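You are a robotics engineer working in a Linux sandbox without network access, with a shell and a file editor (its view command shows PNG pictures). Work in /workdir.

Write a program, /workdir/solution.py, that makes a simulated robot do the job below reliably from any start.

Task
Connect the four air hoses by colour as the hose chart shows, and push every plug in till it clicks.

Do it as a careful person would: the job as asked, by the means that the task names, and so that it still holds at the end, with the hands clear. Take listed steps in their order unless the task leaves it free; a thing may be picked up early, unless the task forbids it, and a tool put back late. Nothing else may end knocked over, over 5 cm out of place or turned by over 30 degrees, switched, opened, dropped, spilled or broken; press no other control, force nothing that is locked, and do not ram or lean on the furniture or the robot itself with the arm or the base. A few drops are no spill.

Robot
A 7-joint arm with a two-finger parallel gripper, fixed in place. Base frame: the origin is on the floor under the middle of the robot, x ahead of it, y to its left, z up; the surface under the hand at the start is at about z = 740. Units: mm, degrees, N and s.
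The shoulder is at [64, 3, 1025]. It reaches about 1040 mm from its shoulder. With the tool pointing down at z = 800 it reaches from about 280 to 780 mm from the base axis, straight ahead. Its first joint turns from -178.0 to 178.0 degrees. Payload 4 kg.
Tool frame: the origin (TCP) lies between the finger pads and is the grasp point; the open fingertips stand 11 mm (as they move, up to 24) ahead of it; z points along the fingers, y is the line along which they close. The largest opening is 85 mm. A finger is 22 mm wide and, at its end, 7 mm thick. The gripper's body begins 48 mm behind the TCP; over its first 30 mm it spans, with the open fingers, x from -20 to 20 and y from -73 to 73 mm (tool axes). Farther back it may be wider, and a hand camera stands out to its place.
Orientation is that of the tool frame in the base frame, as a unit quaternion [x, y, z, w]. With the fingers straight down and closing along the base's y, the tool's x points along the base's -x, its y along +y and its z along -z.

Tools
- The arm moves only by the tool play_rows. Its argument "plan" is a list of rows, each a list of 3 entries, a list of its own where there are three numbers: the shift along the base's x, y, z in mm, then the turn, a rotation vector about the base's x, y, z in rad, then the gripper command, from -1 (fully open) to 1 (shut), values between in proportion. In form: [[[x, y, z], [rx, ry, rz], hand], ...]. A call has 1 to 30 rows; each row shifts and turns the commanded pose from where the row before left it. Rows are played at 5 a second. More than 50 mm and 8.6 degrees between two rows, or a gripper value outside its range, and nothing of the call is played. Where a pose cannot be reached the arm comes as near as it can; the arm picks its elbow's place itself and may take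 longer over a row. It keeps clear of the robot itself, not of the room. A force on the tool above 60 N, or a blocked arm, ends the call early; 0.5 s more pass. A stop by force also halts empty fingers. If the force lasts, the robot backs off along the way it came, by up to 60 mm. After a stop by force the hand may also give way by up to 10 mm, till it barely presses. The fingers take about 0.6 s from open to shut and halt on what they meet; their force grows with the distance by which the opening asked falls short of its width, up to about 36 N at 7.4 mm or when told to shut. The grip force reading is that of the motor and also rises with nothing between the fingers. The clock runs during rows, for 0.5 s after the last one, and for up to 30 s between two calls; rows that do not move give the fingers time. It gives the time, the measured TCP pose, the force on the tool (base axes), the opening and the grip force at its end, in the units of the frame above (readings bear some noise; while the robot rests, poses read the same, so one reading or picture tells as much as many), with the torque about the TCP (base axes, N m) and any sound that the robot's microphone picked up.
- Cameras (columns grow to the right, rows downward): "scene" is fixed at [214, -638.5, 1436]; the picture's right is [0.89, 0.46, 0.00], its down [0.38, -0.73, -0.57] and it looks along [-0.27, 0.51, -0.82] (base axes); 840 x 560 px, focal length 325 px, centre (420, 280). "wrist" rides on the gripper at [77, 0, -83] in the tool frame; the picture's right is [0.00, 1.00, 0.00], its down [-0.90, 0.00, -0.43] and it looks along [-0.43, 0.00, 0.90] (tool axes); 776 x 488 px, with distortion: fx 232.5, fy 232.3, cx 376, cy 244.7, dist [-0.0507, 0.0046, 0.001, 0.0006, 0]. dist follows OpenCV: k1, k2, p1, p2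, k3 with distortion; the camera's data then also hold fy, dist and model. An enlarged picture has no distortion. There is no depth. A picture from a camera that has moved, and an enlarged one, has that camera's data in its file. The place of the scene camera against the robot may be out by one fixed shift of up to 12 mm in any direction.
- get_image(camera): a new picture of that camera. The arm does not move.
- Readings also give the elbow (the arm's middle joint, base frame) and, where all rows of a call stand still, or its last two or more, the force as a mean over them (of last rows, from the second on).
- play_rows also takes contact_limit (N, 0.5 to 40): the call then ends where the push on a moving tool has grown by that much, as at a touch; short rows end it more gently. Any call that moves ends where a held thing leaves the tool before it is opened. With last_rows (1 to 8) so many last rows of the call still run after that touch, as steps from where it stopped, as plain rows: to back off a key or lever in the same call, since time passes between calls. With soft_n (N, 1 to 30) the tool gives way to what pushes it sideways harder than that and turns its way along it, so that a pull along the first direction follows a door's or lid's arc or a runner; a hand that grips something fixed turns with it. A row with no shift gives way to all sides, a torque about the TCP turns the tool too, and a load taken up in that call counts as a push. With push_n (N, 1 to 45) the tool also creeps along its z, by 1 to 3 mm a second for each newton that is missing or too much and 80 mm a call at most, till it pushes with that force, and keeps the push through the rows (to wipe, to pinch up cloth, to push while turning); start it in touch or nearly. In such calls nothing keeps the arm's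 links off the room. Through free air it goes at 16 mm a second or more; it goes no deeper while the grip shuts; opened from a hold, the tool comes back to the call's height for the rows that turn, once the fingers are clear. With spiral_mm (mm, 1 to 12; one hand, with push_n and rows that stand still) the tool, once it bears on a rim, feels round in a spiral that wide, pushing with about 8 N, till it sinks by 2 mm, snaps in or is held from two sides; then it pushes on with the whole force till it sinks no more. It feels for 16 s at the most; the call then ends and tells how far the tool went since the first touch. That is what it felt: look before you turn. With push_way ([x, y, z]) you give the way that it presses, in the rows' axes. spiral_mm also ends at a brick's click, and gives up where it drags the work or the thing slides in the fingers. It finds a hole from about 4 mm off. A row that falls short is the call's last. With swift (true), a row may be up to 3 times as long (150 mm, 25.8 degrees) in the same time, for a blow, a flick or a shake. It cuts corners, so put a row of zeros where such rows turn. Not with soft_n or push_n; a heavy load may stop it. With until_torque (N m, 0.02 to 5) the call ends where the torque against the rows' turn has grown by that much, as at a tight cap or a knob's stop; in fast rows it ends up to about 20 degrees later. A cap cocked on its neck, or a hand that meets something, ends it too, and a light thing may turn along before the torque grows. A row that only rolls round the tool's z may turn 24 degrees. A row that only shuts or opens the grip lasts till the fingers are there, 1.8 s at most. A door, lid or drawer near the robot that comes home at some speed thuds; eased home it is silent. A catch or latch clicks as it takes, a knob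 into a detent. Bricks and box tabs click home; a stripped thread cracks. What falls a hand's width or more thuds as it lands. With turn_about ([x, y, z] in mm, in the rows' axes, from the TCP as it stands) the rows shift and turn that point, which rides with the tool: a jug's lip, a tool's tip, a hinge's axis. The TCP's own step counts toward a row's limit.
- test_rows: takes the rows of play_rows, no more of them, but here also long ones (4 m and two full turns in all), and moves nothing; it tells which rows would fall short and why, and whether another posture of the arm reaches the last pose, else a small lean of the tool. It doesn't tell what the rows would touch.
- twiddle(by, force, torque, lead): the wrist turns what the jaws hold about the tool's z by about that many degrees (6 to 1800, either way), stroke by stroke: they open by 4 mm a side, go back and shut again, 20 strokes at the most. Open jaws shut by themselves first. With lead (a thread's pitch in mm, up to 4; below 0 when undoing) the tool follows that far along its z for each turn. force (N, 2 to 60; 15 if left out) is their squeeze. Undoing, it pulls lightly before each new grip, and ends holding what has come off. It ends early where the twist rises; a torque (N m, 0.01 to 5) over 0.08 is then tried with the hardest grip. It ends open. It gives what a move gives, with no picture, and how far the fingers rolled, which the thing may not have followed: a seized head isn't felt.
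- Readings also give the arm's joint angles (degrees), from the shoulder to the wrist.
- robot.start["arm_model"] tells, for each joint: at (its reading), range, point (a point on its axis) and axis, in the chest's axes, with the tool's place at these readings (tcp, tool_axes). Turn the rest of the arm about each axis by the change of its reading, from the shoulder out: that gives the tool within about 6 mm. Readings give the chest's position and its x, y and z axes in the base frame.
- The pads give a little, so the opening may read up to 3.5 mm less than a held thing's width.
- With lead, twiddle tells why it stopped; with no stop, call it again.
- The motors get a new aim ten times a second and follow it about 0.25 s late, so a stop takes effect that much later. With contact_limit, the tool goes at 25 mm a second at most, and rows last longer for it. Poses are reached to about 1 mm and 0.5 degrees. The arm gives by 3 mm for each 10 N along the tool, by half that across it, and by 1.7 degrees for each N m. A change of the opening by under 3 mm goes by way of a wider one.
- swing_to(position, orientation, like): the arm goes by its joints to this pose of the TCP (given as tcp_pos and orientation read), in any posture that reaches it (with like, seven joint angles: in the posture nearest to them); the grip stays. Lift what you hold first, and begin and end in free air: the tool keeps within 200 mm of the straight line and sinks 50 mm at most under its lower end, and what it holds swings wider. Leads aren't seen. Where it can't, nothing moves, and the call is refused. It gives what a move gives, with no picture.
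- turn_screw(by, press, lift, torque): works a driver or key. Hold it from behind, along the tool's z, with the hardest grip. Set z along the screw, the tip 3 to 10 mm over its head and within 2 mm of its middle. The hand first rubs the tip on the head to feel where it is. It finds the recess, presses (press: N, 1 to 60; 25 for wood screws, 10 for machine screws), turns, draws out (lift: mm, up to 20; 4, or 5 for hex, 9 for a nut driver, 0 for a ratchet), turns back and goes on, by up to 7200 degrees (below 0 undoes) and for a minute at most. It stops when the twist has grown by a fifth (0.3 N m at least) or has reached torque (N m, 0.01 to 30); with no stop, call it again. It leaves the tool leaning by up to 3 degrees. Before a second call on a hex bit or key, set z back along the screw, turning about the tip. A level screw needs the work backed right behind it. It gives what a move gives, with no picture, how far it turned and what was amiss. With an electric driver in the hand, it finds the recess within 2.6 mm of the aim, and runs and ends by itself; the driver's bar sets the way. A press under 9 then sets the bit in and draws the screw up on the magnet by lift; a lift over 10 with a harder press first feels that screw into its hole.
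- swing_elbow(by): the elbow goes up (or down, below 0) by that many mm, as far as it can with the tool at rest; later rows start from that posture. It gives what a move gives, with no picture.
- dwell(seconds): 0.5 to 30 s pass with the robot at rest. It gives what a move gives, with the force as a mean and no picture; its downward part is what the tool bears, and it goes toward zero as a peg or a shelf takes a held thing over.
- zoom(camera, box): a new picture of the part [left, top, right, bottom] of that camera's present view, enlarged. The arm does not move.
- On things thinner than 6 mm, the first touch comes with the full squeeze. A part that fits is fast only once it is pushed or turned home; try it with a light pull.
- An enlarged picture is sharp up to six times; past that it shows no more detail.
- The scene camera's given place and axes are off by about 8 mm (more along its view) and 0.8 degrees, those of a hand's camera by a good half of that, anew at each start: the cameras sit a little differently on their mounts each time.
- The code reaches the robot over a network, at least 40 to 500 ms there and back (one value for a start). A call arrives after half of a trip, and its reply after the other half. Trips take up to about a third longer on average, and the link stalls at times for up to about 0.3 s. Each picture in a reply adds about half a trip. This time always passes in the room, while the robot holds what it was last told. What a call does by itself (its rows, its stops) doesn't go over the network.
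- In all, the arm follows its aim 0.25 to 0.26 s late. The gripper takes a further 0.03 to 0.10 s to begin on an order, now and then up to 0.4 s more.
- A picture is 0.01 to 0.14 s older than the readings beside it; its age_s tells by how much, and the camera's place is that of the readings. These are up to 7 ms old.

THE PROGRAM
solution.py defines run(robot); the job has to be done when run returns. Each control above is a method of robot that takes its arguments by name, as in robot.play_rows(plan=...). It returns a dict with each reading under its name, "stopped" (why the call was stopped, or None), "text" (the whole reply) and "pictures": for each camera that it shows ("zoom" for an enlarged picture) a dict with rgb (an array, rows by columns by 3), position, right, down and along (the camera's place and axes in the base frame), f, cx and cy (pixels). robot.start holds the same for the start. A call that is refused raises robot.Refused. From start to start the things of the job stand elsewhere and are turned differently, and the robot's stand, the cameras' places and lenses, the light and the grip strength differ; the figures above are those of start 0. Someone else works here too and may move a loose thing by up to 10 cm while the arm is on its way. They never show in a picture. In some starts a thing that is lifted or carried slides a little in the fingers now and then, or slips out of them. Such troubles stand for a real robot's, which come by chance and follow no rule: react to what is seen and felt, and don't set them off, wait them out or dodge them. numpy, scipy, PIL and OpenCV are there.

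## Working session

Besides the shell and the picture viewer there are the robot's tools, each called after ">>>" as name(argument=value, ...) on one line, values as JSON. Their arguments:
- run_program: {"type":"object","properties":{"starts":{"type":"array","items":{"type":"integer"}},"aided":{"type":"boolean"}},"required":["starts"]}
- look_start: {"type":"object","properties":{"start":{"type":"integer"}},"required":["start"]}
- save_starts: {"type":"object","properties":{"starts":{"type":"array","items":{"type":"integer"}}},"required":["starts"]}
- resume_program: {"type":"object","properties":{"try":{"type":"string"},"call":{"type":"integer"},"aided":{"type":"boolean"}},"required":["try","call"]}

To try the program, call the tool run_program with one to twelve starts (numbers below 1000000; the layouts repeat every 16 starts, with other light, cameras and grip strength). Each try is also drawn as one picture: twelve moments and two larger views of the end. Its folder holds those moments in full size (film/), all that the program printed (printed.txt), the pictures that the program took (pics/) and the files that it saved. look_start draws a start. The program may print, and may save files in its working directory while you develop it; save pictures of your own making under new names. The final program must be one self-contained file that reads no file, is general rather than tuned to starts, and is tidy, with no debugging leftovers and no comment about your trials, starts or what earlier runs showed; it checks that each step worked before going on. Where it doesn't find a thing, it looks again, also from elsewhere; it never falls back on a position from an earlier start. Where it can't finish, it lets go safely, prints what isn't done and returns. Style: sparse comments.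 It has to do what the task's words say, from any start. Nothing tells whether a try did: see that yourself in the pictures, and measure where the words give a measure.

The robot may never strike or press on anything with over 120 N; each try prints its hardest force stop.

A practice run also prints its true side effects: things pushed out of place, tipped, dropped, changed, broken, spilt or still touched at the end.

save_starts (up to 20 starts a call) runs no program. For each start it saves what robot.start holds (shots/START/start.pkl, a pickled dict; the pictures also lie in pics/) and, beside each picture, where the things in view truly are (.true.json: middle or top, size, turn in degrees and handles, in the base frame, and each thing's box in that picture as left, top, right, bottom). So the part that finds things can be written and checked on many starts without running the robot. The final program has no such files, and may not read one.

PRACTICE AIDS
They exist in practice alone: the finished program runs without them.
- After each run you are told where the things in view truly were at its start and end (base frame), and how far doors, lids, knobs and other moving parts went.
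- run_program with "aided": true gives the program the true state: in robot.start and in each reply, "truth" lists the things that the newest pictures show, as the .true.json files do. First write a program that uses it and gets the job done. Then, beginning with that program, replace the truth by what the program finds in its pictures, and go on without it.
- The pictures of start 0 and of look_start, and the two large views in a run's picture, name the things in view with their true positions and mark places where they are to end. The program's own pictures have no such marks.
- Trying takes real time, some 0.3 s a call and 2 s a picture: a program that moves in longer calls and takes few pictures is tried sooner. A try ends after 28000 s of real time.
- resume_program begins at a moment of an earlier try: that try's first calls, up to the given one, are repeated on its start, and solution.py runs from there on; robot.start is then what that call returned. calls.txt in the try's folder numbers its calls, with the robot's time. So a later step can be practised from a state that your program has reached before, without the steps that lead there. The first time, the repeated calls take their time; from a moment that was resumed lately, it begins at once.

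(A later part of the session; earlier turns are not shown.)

```bash
cd /workdir; cat src/e_plan.py
```

```text
def holding(lean, flip, back, skew=0):
    """A plug in the tool frame: its middle and axes (free side, across, nose).

    With `lean` 0 the fingers come square to its axis; with 55 they come from over its tail.
    `flip` says on which side the camera is, `back` how much nearer to the tail they grip,
    and `skew` how far the plug is turned out of the plane of the pads.
    """
    s, c = np.sin(np.radians(lean)), np.cos(np.radians(lean))
    nose, free = np.array([flip * c, 0, s]), np.array([flip * s, 0, -c])
    depth = FINGER_TIP * c + FINGER_HALF * abs(s) - 6
    return Pose((16 * s + back) * nose - depth * free, frame(turn(free, skew) @ nose, free))


def tool_for(hold, centre, axes):
    R = axes @ hold.R.T
    return Pose(centre - R @ hold.p, R)


def axes_of(plug):
    return frame(plug.axis, plug.free)


def twisting(deg):
    """The cost of turning a held end by so much more than suits its hose."""
    return (deg / 80) ** 2


def taut_height(place, anchor):
    return anchor[2] + np.sqrt(np.maximum(TAUT ** 2 - dist(flat(place), flat(anchor)) ** 2, 0))


class Planner:
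    """Chooses grips and ways; costs are about 1 for each thing that is a bit awkward."""

    # A plug for a port is gripped so far back that the fingers clear the port's rim.
    GRIPS = [(lean, flip, back) for lean, back in ((55, 0), (45, 2.5), (35, 4.5), (22, 4), (10, 3.5))
             for flip in (1, -1)]
    LOOSE_GRIPS = list(itertools.product((50, 30, 0, -25, -45), (1, -1), (0, 6, -4), (0,)))
    HOSE_GRIPS = list(itertools.product((0, 25, -25), (1, -1), (0,), (0,)))
    # These reach what lies crosswise at the edge of the arm's range.
    SKEW_GRIPS = list(itertools.product((20, -20, 35, -35), (1, -1), (0,), (40, -40)))

    def __init__(self, mover):
        self.mover, self.world = mover, mover.world
        self.failed, self.jammed, self.laid, self.hemmed = [], [], [], []

    def failures_near(self, place, reach):
        return sum(dist(centre, place) < reach for centre, _ in self.failed)

    def is_hemmed(self, plug):
        return any(dist(centre, plug.centre) < 8 for centre in self.hemmed)

    def crowding(self, balls):
        """How deep the spheres press into hoses."""
        depth = np.maximum(6 - self.world.hose_gap(balls), 0)
        return np.sqrt(depth.max()) * 0.5 + depth.max(-1).mean() / 12

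    def awkwardness(self, *poses):
        return np.mean([self.mover.postures(pose)[1].min(initial=np.inf) for pose in poses])

    def pick_cost(self, hold, opening, plug):
        world, pose = self.world, tool_for(hold, plug.centre, axes_of(plug))
        way = placed(hand_model(opening), pose) + np.outer([0, 15, 35, 70], [0, 0, 1, 0])[:, None]
        slack = 0 if plug.lead else np.clip(HEX_FLAT + 1 - world.room_at(plug.centre), 0, 4)
        room, height = world.gap(way, table=False) + slack, way[..., 2] - way[..., 3] - world.table
        pads, rest = room[:, :N_TIPS].min(), min(room[:, N_TIPS:].min(), height[:, N_TIPS:].min())
        if pads < 0.5 or rest < 2.5 or height.min() < -1.5:
            return np.inf
        closing = np.array([placed(hand_model(w)[:N_TIPS], pose) for w in np.linspace(8, opening, 4)])
        pinch = 7 * ramp(world.hose_gap(closing).min(), 4, 1)
        tight = 2 * ramp(pads, 4, 0.5) + 2 * ramp(rest, 8, 2.5)
        return pinch + tight + self.crowding(way[:, N_TIPS:]) + self.awkwardness(pose, shifted(pose, 30 * UP))

    def picks(self, colour, plug, grips):
        """(cost, hold, opening) for each of the grips in which the plug can be taken."""
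        self.world.mind_hoses(colour, plug)
        found = {}
        for grip in grips:
            hold, wider = holding(*grip), (grip in self.SKEW_GRIPS) * (6 if plug.lead else 14)
            cost, opening = min((self.pick_cost(hold, w + wider, plug) + (28 - w) / 6, w + wider) for w in (28, 22))
            cost += sum(1 + 2 * (angle_between(nose, hold.R[:, 2]) < 15)
                        for centre, nose in self.failed if dist(centre, plug.centre) < 15)
            if np.isfinite(cost):
                found[grip] = cost + 8 * self.is_hemmed(plug), hold, opening
        return found

    def seat(self, hold, name, yaw):
        return tool_for(hold, self.world.ports[name] + SEATED * UP, aimed(yaw, 0))

    def seat_cost(self, hold, name, yaw):
        pose = self.seat(hold, name, yaw)
        way = [shifted(pose, by) for by in (0, 25 * UP, 55 * UP, -20 * pose.R[:, 2], -40 * pose.R[:, 2])]
        hand = placed(hand_model(26), stacked(way))
        room = self.world.gap(hand, skip=name).min()
        if room < 6:
            return np.inf
        tried = sum(2 * ramp(abs(wrap(yaw - before)), 50, 10) for port, before in self.jammed if port == name)
        return 2 * ramp(room, 13, 6) + tried + self.crowding(hand) + self.awkwardness(way[0], way[2], way[4])

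    def seats(self, colour, name):
        """For each grip, (cost, yaw) of the ways to put a plug into a port."""
        self.world.mind_hoses(colour)
        found = {}
        for grip in self.GRIPS:
            costs = [(self.seat_cost(holding(*grip), name, yaw) + (55 - grip[0]) / 22, yaw)
                     for yaw in np.arange(0, 360, 10.)]
            found[grip] = sorted(c for c in costs if np.isfinite(c[0]))
        return found

    def way_up(self, pose, height, upright, first):
        """Poses that lead out by `first` and up to a height, with the tool turning upright or not."""
        (yaw, tilt), low = aim_of(pose.R), pose.p + first
        rise = max(height - low[2], 10)
        return [Pose(low, pose.R)] + [
            self.mover.arm.reachable(Pose(low + UP * rise * t, aimed(yaw, tilt * (1 - upright * t))))
            for t in steps(max(rise, 3 * abs(tilt) * upright))]

    def way_across(self, a, b, swing, anchor):
        """Poses from a to b; past an anchor they rise to keep its hose taut, and turn with it."""
        t = np.linspace(0, 1, 200)
        yaw, tilt = aim_of(a.R)
        course = np.column_stack([np.linspace(a.p, b.p, 200), yaw + swing * t, tilt + (aim_of(b.R)[1] - tilt) * t])
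        if anchor is not None:
            around = np.degrees(np.unwrap(np.radians(bearing(course[:, :3] - anchor))))
            course[:, 2] = np.maximum(course[:, 2], taut_height(course[:, :3], anchor))
            course[:, 3] += around - np.linspace(around[0], around[-1], 200)
        change = np.diff(course, axis=0)
        gone = np.r_[0, np.cumsum(np.maximum(dist(change[:, :3], 0), 3 * abs(change[:, 3:]).sum(1)))]
        picked = np.column_stack([np.interp(gone[-1] * steps(gone[-1]), gone, x) for x in course.T])
        return [self.mover.arm.reachable(Pose(row[:3], aimed(*row[3:]))) for row in picked]

    def departures(self, plug):
        """(cost, shift) of the ways to start along the table before a held end is lifted."""
        world = self.world
        if plug.lead:
            costs = (0, 0.4, 1.2)[::-1 if self.failures_near(plug.centre, 130) % 2 else 1]
            return [(cost, world.outward(plug.centre) * far + 14 * UP) for cost, far in zip(costs, (110, 60, 0))]
        # A nose that may lie under something is drawn back first.
        return [(0, -15 * plug.axis * (world.room_at(plug.centre + NOSE_END * plug.axis) < 6))]

    def variants(self, move, start, anchor):
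        """The ways to try for a move, the cheapest first."""
        extra = wrap(aim_of(move.end.R)[0] - aim_of(start.R)[0] - move.easy)
        extras = [extra] + [extra - 360 * np.sign(extra)] * int(abs(extra) > 120)
        if move.low:
            heights = [(0, 10, None), (3, 22, None), (8, 45, None)]
        elif move.port is None:
            heights = [(abs(rise - 0.5 * move.plug.lead) / 150, rise, None) for rise in (30, 70, 120, 180)]
        else:
            heights = [(rise / 150 + 2 * (anchor is not None), rise, None) for rise in (100, 135, 175, 220)]
            heights += [(rise / 150, rise, anchor) for rise in (100, 175, 220) if anchor is not None]
        found = []
        for (high, rise, taut), x, (leave, first), a, b, side in itertools.product(
                heights, extras, self.departures(move.plug), (1, 0), (0, 1), (0, 1) if move.port else (0,)):
            cost = high + twisting(x) + leave + 0.1 * (1 - a + b) + 0.5 * side
            found.append((cost, rise, taut, x + move.easy, first, a, b, side))
        return sorted(found, key=lambda variant: variant[0])

    def carry(self, colour, move, worst):
        """The best Way for a move that costs less than `worst`, or None."""
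        world, plug, end, best = self.world, move.plug, move.end, None
        world.mind_hoses(colour)
        anchor, start = world.anchor(colour), tool_for(move.hold, plug.centre, axes_of(plug))
        model, aside = laden_model(move.hold), (end.R @ move.hold.R)[:, 0] * 60 - 18 * UP
        for cost, rise, taut, swing, first, upright_a, upright_b, side in self.variants(move, start, anchor):
            if cost + 0.8 > worst:
                break
            tops = [max(world.middle[2] + rise, 0 if taut is None else taut_height(pose.p, taut))
                    for pose in (start, end)]
            slide = between(start, shifted(start, first + 4 * UP))
            if move.low:
                up, down = [shifted(start, flat(first) + rise * UP)], [shifted(end, (rise - 10) * UP)]
            else:
                up = self.way_up(start, tops[0], upright_a, 30 * UP + first)
                down = self.way_up(end, tops[1], upright_b, 30 * UP + side * aside)[::-1]
            poses = up + self.way_across(up[-1], down[0], swing, taut) + down[1:] + [shifted(end, 12 * UP)] * side
            if len(slide) > 1 and world.gap(placed(model, stacked(slide)), table=False).min() < 2:
                continue
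            balls = placed(model, stacked(poses))
            room = world.gap(balls).min(1)
            if (room < np.minimum(12, min(room[0], room[-1]) - 1)).any():
                continue
            if anchor is not None:
                stretch = dist(balls[:, -1, :3], anchor).max()
                if stretch > max(TETHER - 0.8 * plug.lead, dist(plug.centre + 30 * UP, anchor) + 8):
                    continue
            cost += 2 * self.crowding(balls[len(up) - 1:-1] + [0, 0, 0, 8]) + ramp(room[1:-1].min(), 30, 12)
            poses = [*slide, *poses, end]
            run = cost + 0.8 < worst and self.mover.track(poses, self.mover.joints, 0.3)
            if run and cost + run[1] / 4 < worst:
                above = self.way_up(start, world.middle[2] + np.clip(rise, 30, 135), upright_a, 30 * UP)
                rising = self.mover.track(above, run[0][0], 6)
                if rising:
                    worst = cost + run[1] / 4
                    best = Way(worst, poses, run[0], (above[::-1], rising[0][::-1]))
        return best

    def best_move(self, colour, moves):
        best = None
        for k, move in enumerate(sorted(moves, key=lambda m: m.cost + m.twist)[:40]):
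            if best and (move.cost + move.twist + 1.2 > best.cost or k > 12):
                break
            way = self.carry(colour, move, best.cost - move.cost if best else np.inf)
            if way:
                best = move._replace(cost=move.cost + way.cost, way=way)
        return best

    def way_to_seated(self, name):
        """The best Way from free air to a grip on the plug in a port."""
        world, found = self.world, []
        world.mind_hoses(world.seated[name], Plug(world.ports[name] + SEATED * UP, -UP))
        height = world.top_near(world.ports[name], 250) + 50
        grips = sorted((self.seat_cost(holding(*grip), name, yaw), grip, yaw)
                       for grip in self.GRIPS for yaw in np.arange(0, 360, 10.))
        for (cost, grip, yaw), upright in itertools.product(grips[:30], (0, 1)):
            pose = self.seat(holding(*grip), name, yaw)
            poses = self.way_up(pose, height, upright, -40 * pose.R[:, 2])[::-1] + [pose]
            hand = placed(hand_model(26), stacked(poses))
            roomy = np.isfinite(cost) and world.gap(hand, skip=name).min() > 5
            run = roomy and self.mover.track(poses, self.mover.joints, 0.3)
            if run:
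                found.append(Way(cost + 3 * self.crowding(hand + [0, 0, 0, 6]) + run[1] / 4, poses, run[0], None))
        if not found:
            raise Trouble(f"the plug in port {name} cannot be reached")
        return min(found, key=lambda way: way.cost)

    def inner_side(self, colour, plug, others):
        """The level direction from a plug towards the other leg of its hose, or None."""
        across = np.cross(UP, plug.axis)
        points = [other.centre for other in others] or self.world.traces[colour]
        return across * np.sign(across @ (np.mean(points, 0) - plug.centre)) if len(points) else None

    def unwinding(self, colour, plug, place):
        """The turn about the upright after which a plug, brought to a place, points away from its anchor."""
        anchor, points = self.world.anchor(colour), self.world.traces[colour]
        away = bearing(plug.centre - anchor)
        turn_round = wrap(away - bearing(plug.axis))
        if abs(turn_round) > 120 and len(points):
            side = np.sign(np.cross(anchor - plug.centre, points.mean(0) - plug.centre)[2])
            turn_round -= 360 * side * (np.sign(turn_round) == side)
        return turn_round + wrap(bearing(place - anchor) - away)

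    def easy_swing(self, colour, plug, others, names):
        """The turn about the upright that suits the hose as the plug goes to the first of the free ports."""
        ports = [self.world.ports[name] for name in names]
        if len(ports) == 1:
            return self.unwinding(colour, plug, ports[0])
        # The hose's bend is to face the second port, and a little the side where its other end lies.
        inner = self.inner_side(colour, plug, others)
        facing = unit(ports[1] - ports[0]) + 0.6 * self.world.outward(plug.centre)
        return 0. if inner is None else wrap(bearing(facing) - bearing(inner))

    def brush(self, hold, seat, offset, along):
        """Two shifts from the seat, between which the plug brushes a hose off the port; none if there is no room."""
        found, square = [(np.inf, ())], np.cross(UP, along)
        for beside, across, far in itertools.product((along, -along), (square, -square), (40, 22)):
            ends = [by + 20 * beside + 6 * UP for by in (offset - 26 * across, far * across)]
            balls = placed(laden_model(hold), stacked([shifted(seat, by) for by in np.linspace(*ends, 8)]))
            if self.world.gap(balls).min() > 4:
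                found.append((self.crowding(balls[:1]) - offset @ across / 6 - far / 20, ends))
        return min(found, key=lambda option: option[0])[1]

    def direct(self, colour, plugs, names, seats):
        """The best move of a plug straight into the first port, or None; and what the port alone costs."""
        moves, least, over = [], np.inf, self.world.hose_over(names[0], colour)
        for plug in plugs:
            others = [p for p in plugs if p is not plug]
            easy = self.easy_swing(colour, plug, others, names)
            left = sum(5 * ramp(self.world.room_at(p.centre), IN_THE_OPEN, 30) for p in others)
            picks = self.picks(colour, plug, self.GRIPS)
            for grip, ways in seats.items():
                ranked = sorted([(more, twisting(wrap(yaw - bearing(plug.axis) - easy)), yaw) for more, yaw in ways],
                                key=lambda way: way[0] + way[1])
                for k, (more, twist, yaw) in enumerate(ranked[:9:2]):
                    least = min(least, more + twist)
                    if grip in picks:
                        cost, hold, opening = picks[grip]
                        seat = self.seat(hold, names[0], yaw)
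                        brush = self.brush(hold, seat, *over) if over else ()
                        cost += more + left + k / 20 + 2 * bool(over and not brush)
                        end = shifted(seat, HOVER * UP + (flat(brush[0]) if brush else 0))
                        moves.append(Move(cost, plug, hold, opening, end, easy, twist, names[0], brush))
        return self.best_move(colour, moves), least

    def crosses(self, colour, line):
        """Whether a line passes over a hose of another colour that has a loose end."""
        loose = [p for c, p in self.world.traces.items() if c != colour and len(p)
                 and list(self.world.seated.values()).count(c) < 2]
        return bool(loose) and cKDTree(flat(np.vstack(loose))).query(flat(line))[0].min() < 14

    def overhang(self, point):
        """How far a point is in front of the blocks, where the table may end."""
        return max((self.world.middle - point) @ self.world.back - 150, 0)

    def resting_places(self, colour, plug, others, port, seats):
        """(cost, plug) of places beside the blocks from which a plug goes easily into a port."""
        world, places = self.world, []
        world.mind_hoses(colour)
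        anchor = world.anchor(colour)
        own_side = world.outward(np.mean([p.centre for p in (plug, *others)], 0))
        for u, v in itertools.product((-390, -350, -310, -270, -230, 230, 270, 310, 350, 390), range(-140, 141, 40)):
            centre = flat(world.middle) + world.right * u + world.back * v + UP * (world.table + HEX_FLAT)
            cost = dist(centre, plug.centre) / 150 + 4 * ramp(world.room_at(centre), IN_THE_OPEN + 15, 55)
            if anchor is None:
                cost += 15 * (world.outward(centre) @ own_side < 0)
                cost += 1.5 * self.crosses(colour, np.linspace(plug.centre, centre, 30))
            else:
                if dist(centre, anchor) > TETHER - 35:
                    continue
                cost += 3 * self.crosses(colour, np.linspace(anchor, centre, 30)[6:])
                cost += 2 * ramp(dist(centre, anchor), 240, 120)
                cost += angle_between(flat(port - anchor), flat(centre - anchor)) / 120
            for other in others:
                cost += 4 * ramp((centre - other.centre) @ self.inner_side(colour, other, [plug]), 45, 0)
            for way in heading(np.arange(0, 360, 30.)):
                around = np.array([[*(centre + s * way), 0] for s in (-60, -30, 0, 30)])
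                more = 3 * ramp(world.hose_gap(around).min(), 40, 10)
                more += angle_between(way, flat(plug.axis)) / (60 if anchor is None else 200)
                more += sum(2 * ramp(dist(centre, tried.centre), 90, 40) * ramp(angle_between(way, tried.axis), 70, 30)
                            for tried in self.laid)
                if anchor is None:
                    more += (self.overhang(centre - 220 * way) / 90) ** 2
                else:
                    more += angle_between(way, flat(centre - anchor)) / 40
                if world.gap(around, table=False).min() > 25:
                    places.append((cost + more, Plug(centre, way)))
        ease = {grip: ways[0][0] for grip, ways in seats.items() if ways}
        grips, rated = sorted(ease, key=ease.get)[:7], []
        for cost, place in sorted(places, key=lambda p: p[0])[:60]:
            askew = [place._replace(axis=turn(UP, off) @ place.axis) for off in (-12, 12)]
            later = min([ease[grip] + max(self.pick_cost(holding(*grip), 28, p) for p in askew) for grip in grips],
                        default=0)
            rated.append((cost + min(later, 12), place))
            if len(rated) >= 20 and min(r[0] for r in rated) < cost + 4:
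                break
        rated.sort(key=lambda p: p[0])
        return [(cost - rated[0][0], place) for cost, place in rated[:8]]

    def freeing_places(self, colour, plug, round_rod):
        """(cost, plug) of places for the end of a caught hose: round the rod's tip, or straight out from its anchor."""
        world, places = self.world, []
        world.mind_hoses(colour)
        if round_rod:
            pivot, out = world.box_at(CYLINDER, *UNDER_ROD)[0], world.right
            best = -0.7 * np.sign((plug.centre - pivot) @ world.back)
            slants, reach = best * np.arange(0.4, 1.5, 0.2), max(dist(plug.centre, pivot) + 0.7 * plug.lead, 100)
        else:
            pivot, out = world.anchor(colour), world.outward(plug.centre)
            best, slants, reach = 0, np.arange(-0.9, 0.4, 0.15), 320
        for slant, share, askew in itertools.product(slants, (1, 0.9, 0.8), (0, -35, 35)):
            way = unit(out + slant * world.back)
            place = Plug(flat(pivot) + share * reach * way + UP * (world.table + HEX_FLAT), turn(UP, askew) @ way)
            around = np.array([[*(place.centre + s * place.axis), 0] for s in (-30, 0, 30)])
            cost = 6 * abs(slant - best) + 25 * (1 - share) + abs(askew) / 35
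            cost += 3 * ramp(world.hose_gap(around).min(), 40, 10)
            cost += sum(4 * ramp(dist(place.centre, tried.centre), 90, 40) for tried in self.laid)
            if world.gap(around, table=False).min() > 25:
                places.append((cost, place))
        return places

    def shift(self, colour, holds, places, low=False):
        """The best way to take a plug, or its hose, and lay it at one of the places, or None.

        With `low` it is drawn there just above the table.
        """
        moves = []
        for plug in holds:
            picks = self.picks(colour, plug, (self.HOSE_GRIPS if plug.lead else self.LOOSE_GRIPS) + self.SKEW_GRIPS)
            # A hose that is lifted by its middle can stay hanging on a finger.
            risk = plug.lead / 50 + 10 * ramp(plug.lead, 120, 200)
            # In a skewed grip the plug swings round as the fingers close.
            swing = 2.5 + 8 * (not plug.lead and self.world.room_at(plug.centre) < NOSE_END + 6)
            picks = [(cost + risk + abs(lean) / 60 + abs(back) / 4 + swing * bool(skew), hold, opening)
                     for (lean, _, back, skew), (cost, hold, opening) in picks.items()]
            self.world.mind_hoses(colour)
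            for (cost, hold, opening), (more, place) in itertools.product(
                    sorted(picks, key=lambda p: p[0])[:6], places):
                centre = place.centre - 0.7 * plug.lead * place.axis
                place = place._replace(centre=centre + self.overhang(centre) * self.world.back)
                more += self.pick_cost(hold, max(opening - 2, 26), place)
                anchor, easy = self.world.anchor(colour), wrap(bearing(place.axis) - bearing(plug.axis))
                if anchor is not None and not low:
                    askew = wrap(bearing(place.axis) - bearing(place.centre - anchor))
                    easy = self.unwinding(colour, plug, place.centre) + askew
                if np.isfinite(more):
                    end = tool_for(hold, place.centre + 10 * UP, axes_of(place))
                    moves.append(Move(cost + more + abs(easy) / 150, plug, hold, opening, end, easy, low=low))
        return self.best_move(colour, moves)
```

```bash
cd /workdir; cat src/f_work.py
```

```text
class Worker:
    """Does the job, plug by plug."""

    def __init__(self, robot):
        self.mover = Mover(robot)
        self.world = self.mover.world
        self.planner = Planner(self.mover)
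        self.links, self.last_seen, self.proud, self.pops = {}, {}, set(), 0

    def free_ports(self, colour):
        """The rear port comes first: only at the front ones can the hand keep clear of the finished arch."""
        names = [name for name in self.links[colour] if name not in self.world.seated]
        return sorted(names, key=lambda name: -self.world.ports[name] @ self.world.back)

    def look_over(self, place, k, facing=None):
        """Go to the k-th of three places from which to see `place` and the ports."""
        world = self.world
        aim = flat(0.65 * place + 0.35 * world.middle) + UP * (world.table + 30)
        out = world.outward(place)
        way = -UP + (-0.2 * out, 0.15 * out + 0.3 * world.back, 0.15 * out - 0.25 * world.back)[k]
        way += 0.25 * unit(flat(aim - world.shoulder)) * (facing is not None)
        show = [place] * 4 + [place + 70 * heading(a) for a in (0., 90., 180., 270.)]
        show += [world.ports[name] + 30 * UP for name in "14AD"]
        floor = world.top_near(aim, 500) + 50
        self.mover.look_at(aim, (350, 390, 430, 480), way, facing, floor, np.array(show) if facing is None else None)
        return self.mover.picture()

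    def spots(self, view, colour, place, on_blocks=False):
        """Likely loose plugs in a view, the best first."""
        found = plug_spots(view, colour, self.world, colour == "black" and not on_blocks)
        tops = [self.world.ports[n] + UP * h for n in self.world.seated for h in (5, 20, 35)]
        found = [s for s in found if all(angle_between(s.centre - view.pos, t - view.pos) > 1.6 for t in tops)]
        return sorted(found, key=lambda s: dist(s.centre, place) / 1200 - s.score)

    def inspect(self, colour, place, thorough):
        """Trace the hoses round a place from three sides; returns the loose plugs of one colour."""
        world, wanted = self.world, len(self.free_ports(colour))
        for _ in range(2):
            views = [self.look_over(place, 0)]
            spots = self.spots(views[0], colour, place, thorough)
            spots = [s for s in spots if s.score > (0.33 if thorough else 0.48)][:wanted + (3 if thorough else 1)]
            if not spots and wanted == 2:
                return []
            if thorough or not spots or dist(spots[0].centre, place) < 120:
                break
            place = spots[0].centre
        close = [(spot, []) for spot in spots if dist(spot.centre, place) < 330]
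        for k in range(3):
            if k:
                views.append(self.look_over(place, k))
            for spot, zooms in close:
                ray = unit(views[0].pos - spot.centre)
                zooms.append(self.mover.zoom(np.array([spot.centre, spot.centre + 60 * ray]), 42))
        world.traces = {c: trace_hose(views, c, world) for c in COLOURS}
        plugs = [fit_plug(zooms, spot, colour, world) for spot, zooms in close]
        note("inspect", colour, *[tell(world, p) for p in plugs], {c: (len(p), int(p[:, 2].max(initial=0))) for c, p in world.traces.items()})  # dbg
        keep("inspect", dict(colour=colour, place=place, views=[(v.picture, v.hand) for v in views], close=[(tuple(s), [(v.picture, v.hand) for v in z]) for s, z in close], seated=dict(world.seated), joints=self.mover.joints))  # dbg
        for other in COLOURS:
            if other != colour and self.free_ports(other):
                seen = [s for s in self.spots(views[0], other, place) if s.score > 0.7][:2]
                if seen:
                    self.last_seen[other] = seen[0].centre
                    ends = [s.centre + t * s.axis for s in seen for t in (-21, -16, 16, 21)]
                    world.traces[other] = np.vstack([world.traces[other], ends])
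        world.mind_hoses()
        found, own = [], world.traces[colour]
        tailed = [dist(own, p.centre - 36 * p.axis).min(initial=99) < 8 for p in plugs]
        plugs = [p._replace(score=p.score + 0.06 * tail) for p, tail in zip(plugs, tailed)]
        for plug in sorted(plugs, key=lambda p: -p.score):
            loose = all(dist(plug.centre, world.ports[n] + SEATED * UP) > 12 for n in world.seated)
            if plug.score > LIKELY and loose and all(dist(plug.centre, p.centre) > 12 for p in found):
                found.append(plug)
        return found[:wanted]

    def trace_more(self, place):
        """Add to the traces what the hand hid, by looking with it turned round."""
        facing = bearing(self.mover.pose.R[:, 0]) + 180
        views = [self.look_over(place, k, facing) for k in (2, 1, 0)]
        self.world.traces = {c: np.vstack([points, trace_hose(views, c, self.world)])
                             for c, points in self.world.traces.items()}
        self.world.mind_hoses()
        keep("more", dict(place=place, views=[(v.picture, v.hand) for v in views]))  # dbg

    def loose_part(self, colour):
        """The course of a hose that is plugged in at one end, from its other end on."""
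        anchor = self.world.anchor(colour)
        return [] if anchor is None else hose_line(self.world.traces[colour], anchor)[::-1]

    def find(self, colour):
        """The loose plugs of a colour; none if only the hose that leads to one can be made out."""
        world = self.world
        places = [self.last_seen[colour]] if colour in self.last_seen else []
        places += [flat(world.middle) + UP * world.table + world.right * u + world.back * v
                   for u, v in ((-240, 0), (240, 0), (0, -60), (0, 90), (-380, 0), (380, 0))]
        for thorough, place in itertools.product((False, True), places):
            plugs = self.inspect(colour, place, thorough)
            if 0 < len(plugs) < len(self.free_ports(colour)):
                plugs = max(self.inspect(colour, plugs[0].centre, True), plugs, key=len)
            line = [] if plugs else self.loose_part(colour)
            if len(line) > 45:
                self.last_seen[colour] = flat(line[0]) + UP * world.table
                plugs = self.inspect(colour, self.last_seen[colour], True)
                if not plugs and len(self.loose_part(colour)) > 45:
                    return []
            if plugs:
                self.last_seen[colour] = np.mean([p.centre for p in plugs], 0)
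                return plugs
        raise Impasse(f"no loose {colour} plug was found")

    def look_closely(self, colour, plug, opening):
        """The plug as it shows from just above."""
        view = self.mover.zoom(plug.centre, 40)
        keep("near", dict(colour=colour, plug=tuple(plug), view=(view.picture, view.hand)))  # dbg
        if plug.lead:
            return plug
        patch = Patch(view, plug.centre, colour)
        seen = match_plug([patch], plug, (3, 3, 0, 6, 0))
        moved = seen.centre - plug.centre
        note("near", moved @ axes_of(plug), angle_between(seen.axis, plug.axis), seen.score)  # dbg
        if seen.score < LIKELY - 0.05 or np.linalg.norm(moved) > 10:
            there = seen.score > 0.35 and np.linalg.norm(moved) < 4
            hidden = min(map(self.world.room_at, np.linspace(view.pos, plug.centre, 30)[:-4])) < 4
            if not (there or hidden or patch.tint_match(plug.centre[None], plug.axis[None])[0] > 0.3):
                raise Trouble(f"the {colour} plug is no longer where it was")
            return plug
        if hose_beside(view, seen, opening) and not self.planner.is_hemmed(plug):
            self.planner.hemmed.append(plug.centre)
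            raise Trouble(f"a hose lies right beside the {colour} plug")
        # From low behind, the camera tells little about the place along the plug.
        if abs(unit(view.pos - plug.centre) @ plug.axis) > 0.75:
            return seen._replace(centre=seen.centre - plug.axis * (moved @ plug.axis))
        return seen

    def take(self, colour, move):
        """Grip the plug or its hose; returns how it sits in the hand."""
        mover, (down, postures) = self.mover, move.way.approach
        mover.grip(move.opening)
        self.world.mind_hoses()
        mover.travel(down[0], postures[0])
        if mover.follow(down[1:], postures[1:], 2) < len(down) - 1:
            raise Trouble("the hand met something on its way down")
        seen = self.look_closely(colour, move.plug, move.opening)
        pose = tool_for(move.hold, seen.centre, axes_of(seen))
        mover.glide([shifted(pose, 14 * UP)], 4)
        mover.trim(shifted(pose, 14 * UP), 1.3)
        mover.glide([pose], 3, 3.)
        note("down", mover.pose.p - pose.p, mover.state["stopped"])  # dbg
        if not mover.state["stopped"] and mover.pose.p[2] > pose.p[2] + 0.8:
            mover.glide([pose], 3, 1.)
        if mover.pose.p[2] > pose.p[2] + 2.2:
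            raise Trouble("the fingers met something beside the plug")
        middle = (seen.centre - mover.pose.p) @ mover.pose.R * [1, 0, 1]
        nose = seen.axis @ mover.pose.R * [1, 0, 1]
        mover.grip(0)
        note("width", mover.width, mover.force)  # dbg
        if not self.holds(move):
            raise Trouble(f"the fingers did not close on the {colour} end alone")
        return Pose(middle, frame(nose, move.hold.R[:, 0]))

    def holds(self, move):
        low, high = HOSE_WIDTHS if move.plug.lead else PLUG_WIDTHS
        return low < self.mover.width < (move.opening - 3 if abs(move.hold.R[1, 2]) > 0.1 else high)

    def clicked(self, since):
        events = [s for s in self.mover.sounds[since:] if "snap" in s or "click" in s or "pop" in s]
        return bool(events) and "pop" not in events[-1]

    def push(self, force, **options):
        self.mover.call("play_rows", plan=[self.mover.row()] * 8, push_n=force, push_way=[0, 0, -1], **options)
        if force > 5: note("pushed", force, (self.mover.pose.p - self.aim.p) @ self.aim.R, self.mover.force, [self.mover.state.get("heard")], self.mover.state["stopped"], self.mover.width)  # dbg

    def press(self, force=20):
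        """Push the held plug firmly down, then take the load off; false if the push fell short."""
        self.push(force)
        firm = self.mover.force[2] > 0.6 * force
        self.push(2)
        return firm

    def insert(self, colour, move, hold):
        mover, yaw = self.mover, aim_of(move.end.R @ move.hold.R)[0]
        seat = self.planner.seat(hold, move.port, yaw)
        self.aim = Pose(seat.p, aimed(yaw, 0))  # dbg
        hover, since = shifted(seat, HOVER * UP), len(mover.sounds)

        def sunk():
            off = mover.pose.p - seat.p
            return self.holds(move) and abs(off[2]) < 9 and np.hypot(*off[:2]) < 9

        def rise():
            mover.glide([shifted(mover.pose, UP * (hover.p[2] - mover.pose.p[2]))], 15, 5.)

        if move.brush:
            keep("brush", mover.zoom(mover.pose.p + 20 * mover.pose.R[:, 2], 50).rgb)  # dbg
            mover.glide([shifted(seat, by) for by in move.brush], 4, 5.)
            note("BRUSH", mover.pose.p - seat.p - move.brush[1], mover.state["stopped"])  # dbg
            keep("brush", mover.zoom(mover.pose.p + 20 * mover.pose.R[:, 2], 50).rgb)  # dbg
            rise()
        for spiral in (5, 9):
            mover.settle(hover)
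            view = mover.zoom(np.array([self.world.ports[move.port], self.world.ports[move.port] + 50 * UP]), 22)  # dbg
            keep("hover", dict(colour=colour, hold=tuple(hold), pose=tuple(mover.pose), name=move.port, width=mover.width, view=(view.picture, view.hand)))  # dbg
            note("hover", mover.pose.p - hover.p)  # dbg
            mover.glide([shifted(seat, 4 * UP)], 4, 2.)
            note("touch", (mover.pose.p - seat.p) @ aimed(yaw, 0), mover.force)  # dbg
            self.push(14, spiral_mm=spiral)
            smoothly = self.clicked(since)
            firm = (sunk() or smoothly) and self.press()
            # So deep down, the plug has slid back and the fingers bear on the port.
            if sunk() and not self.clicked(since) and mover.pose.p[2] < seat.p[2] - 3:
                note("REGRIP")  # dbg
                mover.grip(24)
                mover.glide([shifted(mover.pose, 8 * UP)])
                mover.grip(0)
                self.press()
            if self.clicked(since):
                if not (smoothly and firm or self.press(25)):
                    self.proud.add(move.port)
                self.world.plug_in(move.port, colour)
                note("SEATED", move.port)  # dbg
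                return
            keep("stuck", mover.zoom(mover.pose.p + 20 * mover.pose.R[:, 2], 35).rgb)  # dbg
            rise()
            if not self.holds(move):
                break
        raise Trouble(f"the {colour} plug did not click into port {move.port}")

    def lay(self, pose):
        """Lower what is held from just above the table till it lies."""
        self.mover.glide([shifted(pose, -10.5 * UP)], 2.5, 2.)

    def climb_out(self, firsts):
        """Rise till no hose can still hang on the hand; false if something holds it."""
        mover, world, best = self.mover, self.world, None
        height = max(world.top_near(mover.pose.p, 250) + 50, world.middle[2] + (ARCH + 30) * bool(world.seated))
        for k, (first, upright) in enumerate(itertools.product(firsts, (0, 1))):
            poses = self.planner.way_up(mover.pose, height, upright, first)
            room = world.gap(placed(hand_model(26), stacked(poses))).min()
            run = mover.track(poses, mover.joints, 6)
            cost = k + (run[1] if run else 100) + 50 * (room < 1)
            if best is None or cost < best[0]:
                best = cost, poses, run and run[0]
        return mover.follow(best[1], best[2], 3) == len(best[1])

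    def unhook(self, twirl):
        """Give way to a hose that pulls on the hand, then turn and move out from under it."""
        mover = self.mover
        pull = mover.force
        note("UNHOOK", pull, mover.state["wrist_torque"], mover.state["stopped"], mover.pose.p)  # dbg
        keep("hook", [mover.picture().rgb, mover.call("get_image", camera="scene")["pictures"]["scene"]["rgb"]])  # dbg
        if np.linalg.norm(pull) > 1.8:
            slack = shifted(mover.pose, 45 * unit(pull))
            lever = np.cross(pull, mover.state["wrist_torque"])
            clear = Pose(slack.p - 50 * unit(flat(lever)), turn(UP, twirl) @ slack.R)
            poses = between(mover.pose, slack) + between(slack, clear)
            free = self.world.gap(placed(hand_model(26), stacked(poses))).min(1) > 5
            mover.follow(poses[:int(np.cumprod(free).sum())], None, 2)

    def withdraw(self, from_port):
        """Let go and get the hand out into free air."""
        mover = self.mover
        # A laid plug may turn crosswise; a wide opening keeps it from wedging.
        roomy = self.world.gap(placed(hand_model(48), mover.pose), table=False).min() > 3
        loose = np.clip(mover.width + 6, 26, 42) if mover.opening == 0 else 26
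        mover.grip(48 if roomy and not from_port else loose)
        firsts = [-d * mover.pose.R[:, 2] for d in (40, 25)] if from_port else [30 * UP]
        for twirl in (0, 90, -170, -80, 170, 0):
            if self.climb_out(firsts):
                break
            self.unhook(twirl)
            firsts = [10 * UP]
        else:
            mover.glide([mover.arm.reachable(shifted(mover.pose, 200 * UP))], 20)
        if mover.opening > 28:
            mover.grip(28)

    def perform(self, colour, move):
        """Take a hose's end to its port or resting place; if that fails, lay it back."""
        mover, way, back, at_port = self.mover, move.way, [], False
        note("PLAN", colour, move.port, "cost", move.cost, "lean", round(np.degrees(np.arcsin(move.hold.R[2, 2]))), "flip", int(np.sign(move.hold.R[0, 2])), "lead", move.plug.lead, "from", tell(self.world, move.plug), "to", tell(self.world, Plug(move.end.p + move.end.R @ move.hold.p, (move.end.R @ move.hold.R)[:, 0 if move.port else 2])), "easy", round(move.easy), "top", round(max(q.p[2] for q in way.poses) - self.world.middle[2]))  # dbg
        try:
            hold = self.take(colour, move)
            back = [shifted(mover.pose, 10 * UP)]
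            passed = mover.follow(way.poses, way.postures, 6)
            back = way.poses[1:passed][::-1] + back
            if not self.holds(move):
                self.last_seen[colour] = flat(mover.pose.p) + UP * self.world.table
                raise Trouble(f"the {colour} end slipped in the fingers")
            if passed < len(way.poses):
                raise HeldUp(f"the {colour} end was held up on its way")
            if move.port:
                self.insert(colour, move, hold)
                self.planner.laid, at_port = [], True
            else:
                self.lay(move.end)
                self.last_seen[colour] = move.end.p
                self.planner.laid.append(Plug(move.end.p, move.end.R @ move.hold.R[:, 2]))
        except Trouble:
            self.planner.failed.append((move.plug.centre, move.hold.R[:, 2]))
            if move.port and len(back) > 1 and self.holds(move):
                self.planner.jammed.append((move.port, aim_of(move.end.R @ move.hold.R)[0]))
            if back and mover.width > HOSE_WIDTHS[0] and mover.pursue(back, 6):
                self.lay(back[-1])
                self.last_seen[colour] = move.plug.centre
            raise
        finally:
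            self.withdraw(at_port)

    def holds_on_hose(self, colour, plug):
        """Places where a hose can be gripped near a loose plug, or near its loose end if that is hidden."""
        def course():
            if plug is None:
                return self.loose_part(colour)[6:]
            return hose_line(self.world.traces[colour], plug.centre + FERRULE_END * plug.axis)

        if len(course()) < (64 if plug is None else 40):
            self.trace_more(self.last_seen[colour])
        anchor = self.world.anchor(colour)
        holds = [hold for hold in hose_holds(course(), self.world.traces[colour], self.world)
                 if anchor is None or dist(hold.centre, anchor) > 70]
        if plug is not None and plug.centre[2] < self.world.table + 12:
            axis = unit(flat(plug.axis))
            centre = flat(plug.centre) - 38 * axis
            holds.append(Plug(centre + UP * (self.world.floor_under(centre, 16) + 6.8), axis, lead=38.))
        return holds

    def choose_shift(self, colour, plug, others, seats):
        """The best way to move a loose end into the open, by its plug or else by its hose; None if there is none."""
        planner, port = self.planner, self.world.ports[self.free_ports(colour)[-1]]
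        places = plug and planner.resting_places(colour, plug, others, port, seats)
        move = plug and planner.shift(colour, [plug], places)
        if move is None or move.cost > 8:
            holds = self.holds_on_hose(colour, plug)
            if holds and not plug:
                places = planner.resting_places(colour, holds[0], others, port, seats)
            other = planner.shift(colour, holds, places)
            note("shift", move and move.cost, "drag", other and other.cost)  # dbg
            if other and (move is None or other.cost + 1 < move.cost):
                return other
        return move

    def first_shift(self, colour, plugs, wanted, seats):
        """A shift for the first of the wanted plugs that allows one."""
        for plug in wanted:
            move = self.choose_shift(colour, plug, [p for p in plugs if p is not plug], seats)
            if move:
                return move

    def clearing_move(self, colour, plugs, seats, least_room):
        """While both ends are loose: a shift that gives one plug open space and the other some room, if needed."""
        if len(self.free_ports(colour)) < 2 or len(self.planner.laid) > 2:
            return None
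        ranked = self.world.hemmed_in(plugs)
        if self.world.room_at(ranked[-1].centre) >= IN_THE_OPEN:
            ranked = [plug for plug in ranked if self.world.room_at(plug.centre) < least_room]
        return self.first_shift(colour, plugs, ranked, seats)

    def freeing_move(self, colour, plugs, hold_ups):
        """With one end plugged in: a shift that draws the hose out from under what it has caught on, if needed.

        Right after a hold-up, their count says which remedy has its turn.
        """
        planner, plug = self.planner, plugs[0] if plugs else None
        round_rod = hold_ups % 4 in (1, 2) and self.world.under_rod(colour, NEAR_ROD)
        straight = hold_ups % 4 > 1 or not hold_ups and len(planner.laid) < 3 and self.world.under_rod(colour)
        if not (round_rod or straight):
            return None
        move = plug and planner.shift(colour, plugs, planner.freeing_places(colour, plug, round_rod), True)
        holds = [] if move and move.cost < 15 else self.holds_on_hose(colour, plug)
        other = holds and planner.shift(colour, holds, planner.freeing_places(colour, holds[0], round_rod), True)
        note("FREE", round_rod, move and move.cost, "drag", other and other.cost)  # dbg
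        return min(filter(None, (move, other)), key=lambda m: m.cost, default=None)

    def advance(self, colour, hold_ups):
        """Put an end of the hose into its port, or lay it where that gets easier."""
        snapshot(self)  # dbg
        plugs, names = self.find(colour), self.free_ports(colour)
        seats = self.planner.seats(colour, names[0])
        if len(names) == 1:
            move = self.freeing_move(colour, plugs, hold_ups)
        else:
            move = self.clearing_move(colour, plugs, seats, 0)
        if move is None:
            move, least = self.planner.direct(colour, plugs, names, seats)
            least += 3 * len(self.planner.laid)
            if move is None or move.cost > least + 7:
                other = self.first_shift(colour, plugs, self.world.hemmed_in(plugs) or [None], seats)
                note("direct", move and move.cost, "least", least, "shift", other and other.cost)  # dbg
                if other and (move is None or other.cost + least + 2 < move.cost):
                    move = other
        if move is None:
            raise Impasse(f"the {colour} plug cannot be reached")
        self.perform(colour, move)

    def clear(self, colour):
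        """Draw a hose's plugs away from the blocks before other hoses arch over them."""
        self.planner.laid = []
        for _ in range(4):
            snapshot(self)  # dbg
            try:
                plugs = self.find(colour)
                move = self.clearing_move(colour, plugs, {}, 45)
                if move is None:
                    return
                self.perform(colour, move)
                left = [p for p in plugs if dist(p.centre, move.plug.centre) > 1]
                if len(plugs) == 2 and all(self.world.room_at(p.centre) >= 45 for p in left):
                    return
            except Trouble as trouble:
                note("TROUBLE", trouble)  # dbg
                print("Setback:", trouble)

    def connect(self, colour, left):
        """Work on a hose till only `left` of its ends are loose."""
        self.planner.laid, impasses, hold_ups, caught = [], 0, 0, False
        for _ in range(12 - 5 * left):
            if len(self.free_ports(colour)) <= left or impasses > 2 - left or self.mover.state["time_s"] > PATIENCE_S:
                return
            try:
                self.advance(colour, hold_ups * caught)
                caught = False
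            except Trouble as trouble:
                note("TROUBLE", trouble)  # dbg
                print("Setback:", trouble)
                caught = isinstance(trouble, HeldUp)
                hold_ups += caught
                impasses += isinstance(trouble, Impasse)
            if sum("pop" in sound for sound in self.mover.sounds) > self.pops:
                self.check_ports()

    def port_patches(self):
        """For each plug in a port, how it shows from both sides and from the front."""
        world, mover = self.world, self.mover
        patches, ports = {name: [] for name in world.seated}, np.array(list(world.ports.values()))
        for aside, onward in ((1.3, 0.75), (0.2, 1.1), (-1.3, 0.75)):
            try:
                mover.look_at(world.middle, (380, 430, 480), aside * world.right + onward * world.back - UP,
                              None, world.table + 260, ports)
            except Trouble:
                continue
            for name, colour in world.seated.items():
                centre = world.ports[name] + SEATED * UP
                view = mover.zoom(centre, 40)
                self.dbg.append((name, colour, view.picture, view.hand))  # dbg
                if view.sees(centre + np.outer([-20, 0, 20], UP)[None]).all():
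                    patches[name].append(Patch(view, centre, colour))
        return patches

    def check_ports(self):
        """Count a port that shows no plug as free again; returns how far the others' plugs stand out."""
        world, rises = self.world, {}
        pops = sum("pop" in sound for sound in self.mover.sounds)
        self.dbg = []  # dbg
        for name, patches in self.port_patches().items():
            top = world.ports[name]
            match = max((p.tint_match((top + SEATED * UP)[None], -UP[None])[0] for p in patches), default=1)
            patches = [p for p in patches if p.align_on_port(top) > 0.35]
            if match < (0.42 if pops > self.pops else 0.15):
                self.last_seen[world.seated.pop(name)] = flat(world.middle) + UP * world.table
            else:
                rises[name] = plug_rise(patches, top) if patches else np.inf
            note("CHECK", name, match, len(patches), rises.get(name))  # dbg
        keep("check", self.dbg)  # dbg
        self.pops = pops
        return levelled(rises)

    def press_home(self, name):
        """Take hold of a plug in its port again and push it down."""
        mover, world, top = self.mover, self.world, self.world.ports[name]
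        views = [self.look_over(top, k) for k in range(3)]
        world.traces = {c: trace_hose(views, c, world) for c in COLOURS}
        self.trace_more(top)
        way = self.planner.way_to_seated(name)
        self.aim = Pose(way.poses[-1].p, aimed(0., 0))  # dbg
        note("PLAN press", name, "cost", way.cost, "aim", np.round(aim_of(way.poses[-1].R)))  # dbg
        print(f"Pressing the plug in port {name} again.")
        mover.grip(26)
        world.mind_hoses()
        mover.travel(way.poses[0], way.postures[0])
        try:
            if mover.follow(way.poses[1:], way.postures[1:], 3) < len(way.poses) - 1:
                raise Trouble("the hand met something on its way down")
            mover.settle(way.poses[-1])
            mover.grip(0)
            if mover.width < PLUG_WIDTHS[0]:
                raise Trouble(f"the fingers missed the plug in port {name}")
            if not self.press():
                raise Trouble(f"the arm could not press on the plug in port {name}")
        except Trouble:
            self.planner.jammed.append((name, aim_of(way.poses[-1].R)[0]))
            raise
        finally:
            self.withdraw(True)

    def secure(self):
        """A tug at a hose can draw a plug out a little without a sound; push such plugs home again."""
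        pressed = set()
        for _ in range(3):
            rises = self.check_ports()
            self.proud = {name for name, rise in rises.items() if name in self.proud
                          or rise > PROUD and (name not in pressed or 2 * PROUD < rise < np.inf)}
            if not self.proud:
                return
            for name in sorted(self.proud):
                try:
                    self.press_home(name)
                    self.proud.remove(name)
                    pressed.add(name)
                except Trouble as trouble:
                    note("TROUBLE", trouble)  # dbg
                    print("Setback:", trouble)

    def work(self):
        self.mover.grip(28)
        self.links = survey(self.mover)
        keep("world", dict(ports=self.world.ports, back=self.world.back, chart=self.world.chart, mount=self.mover.mount, links=self.links))  # dbg
        self.connect_all()

    def connect_all(self):
        """Short spans are finished first; the long ones then pass over them."""
        order = sorted(COLOURS, key=lambda c: dist(*(self.world.ports[name] for name in self.links[c])) // 20)
        for colour in order[2:]:
            if len(self.free_ports(colour)) == 2:
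                self.clear(colour)
        for _ in range(3):
            for colour, left in zip(order + order[2:], (0, 0, 1, 1, 0, 0)):
                self.connect(colour, left)
            self.secure()
            if len(self.world.seated) == len(self.world.ports):
                return


def run(robot):
    worker = Worker(robot)
    try:
        worker.work()
    except Trouble as trouble:
        print("Stopped:", trouble)
    if not worker.links:
        print("Not done: no hose is connected.")
    for colour in worker.links:
        for name in worker.free_ports(colour):
            print(f"Not done: the {colour} hose is not plugged into port {name}.")
    for name in sorted(worker.proud):
        print(f"Not done: the plug in port {name} may not be fully home.")
```

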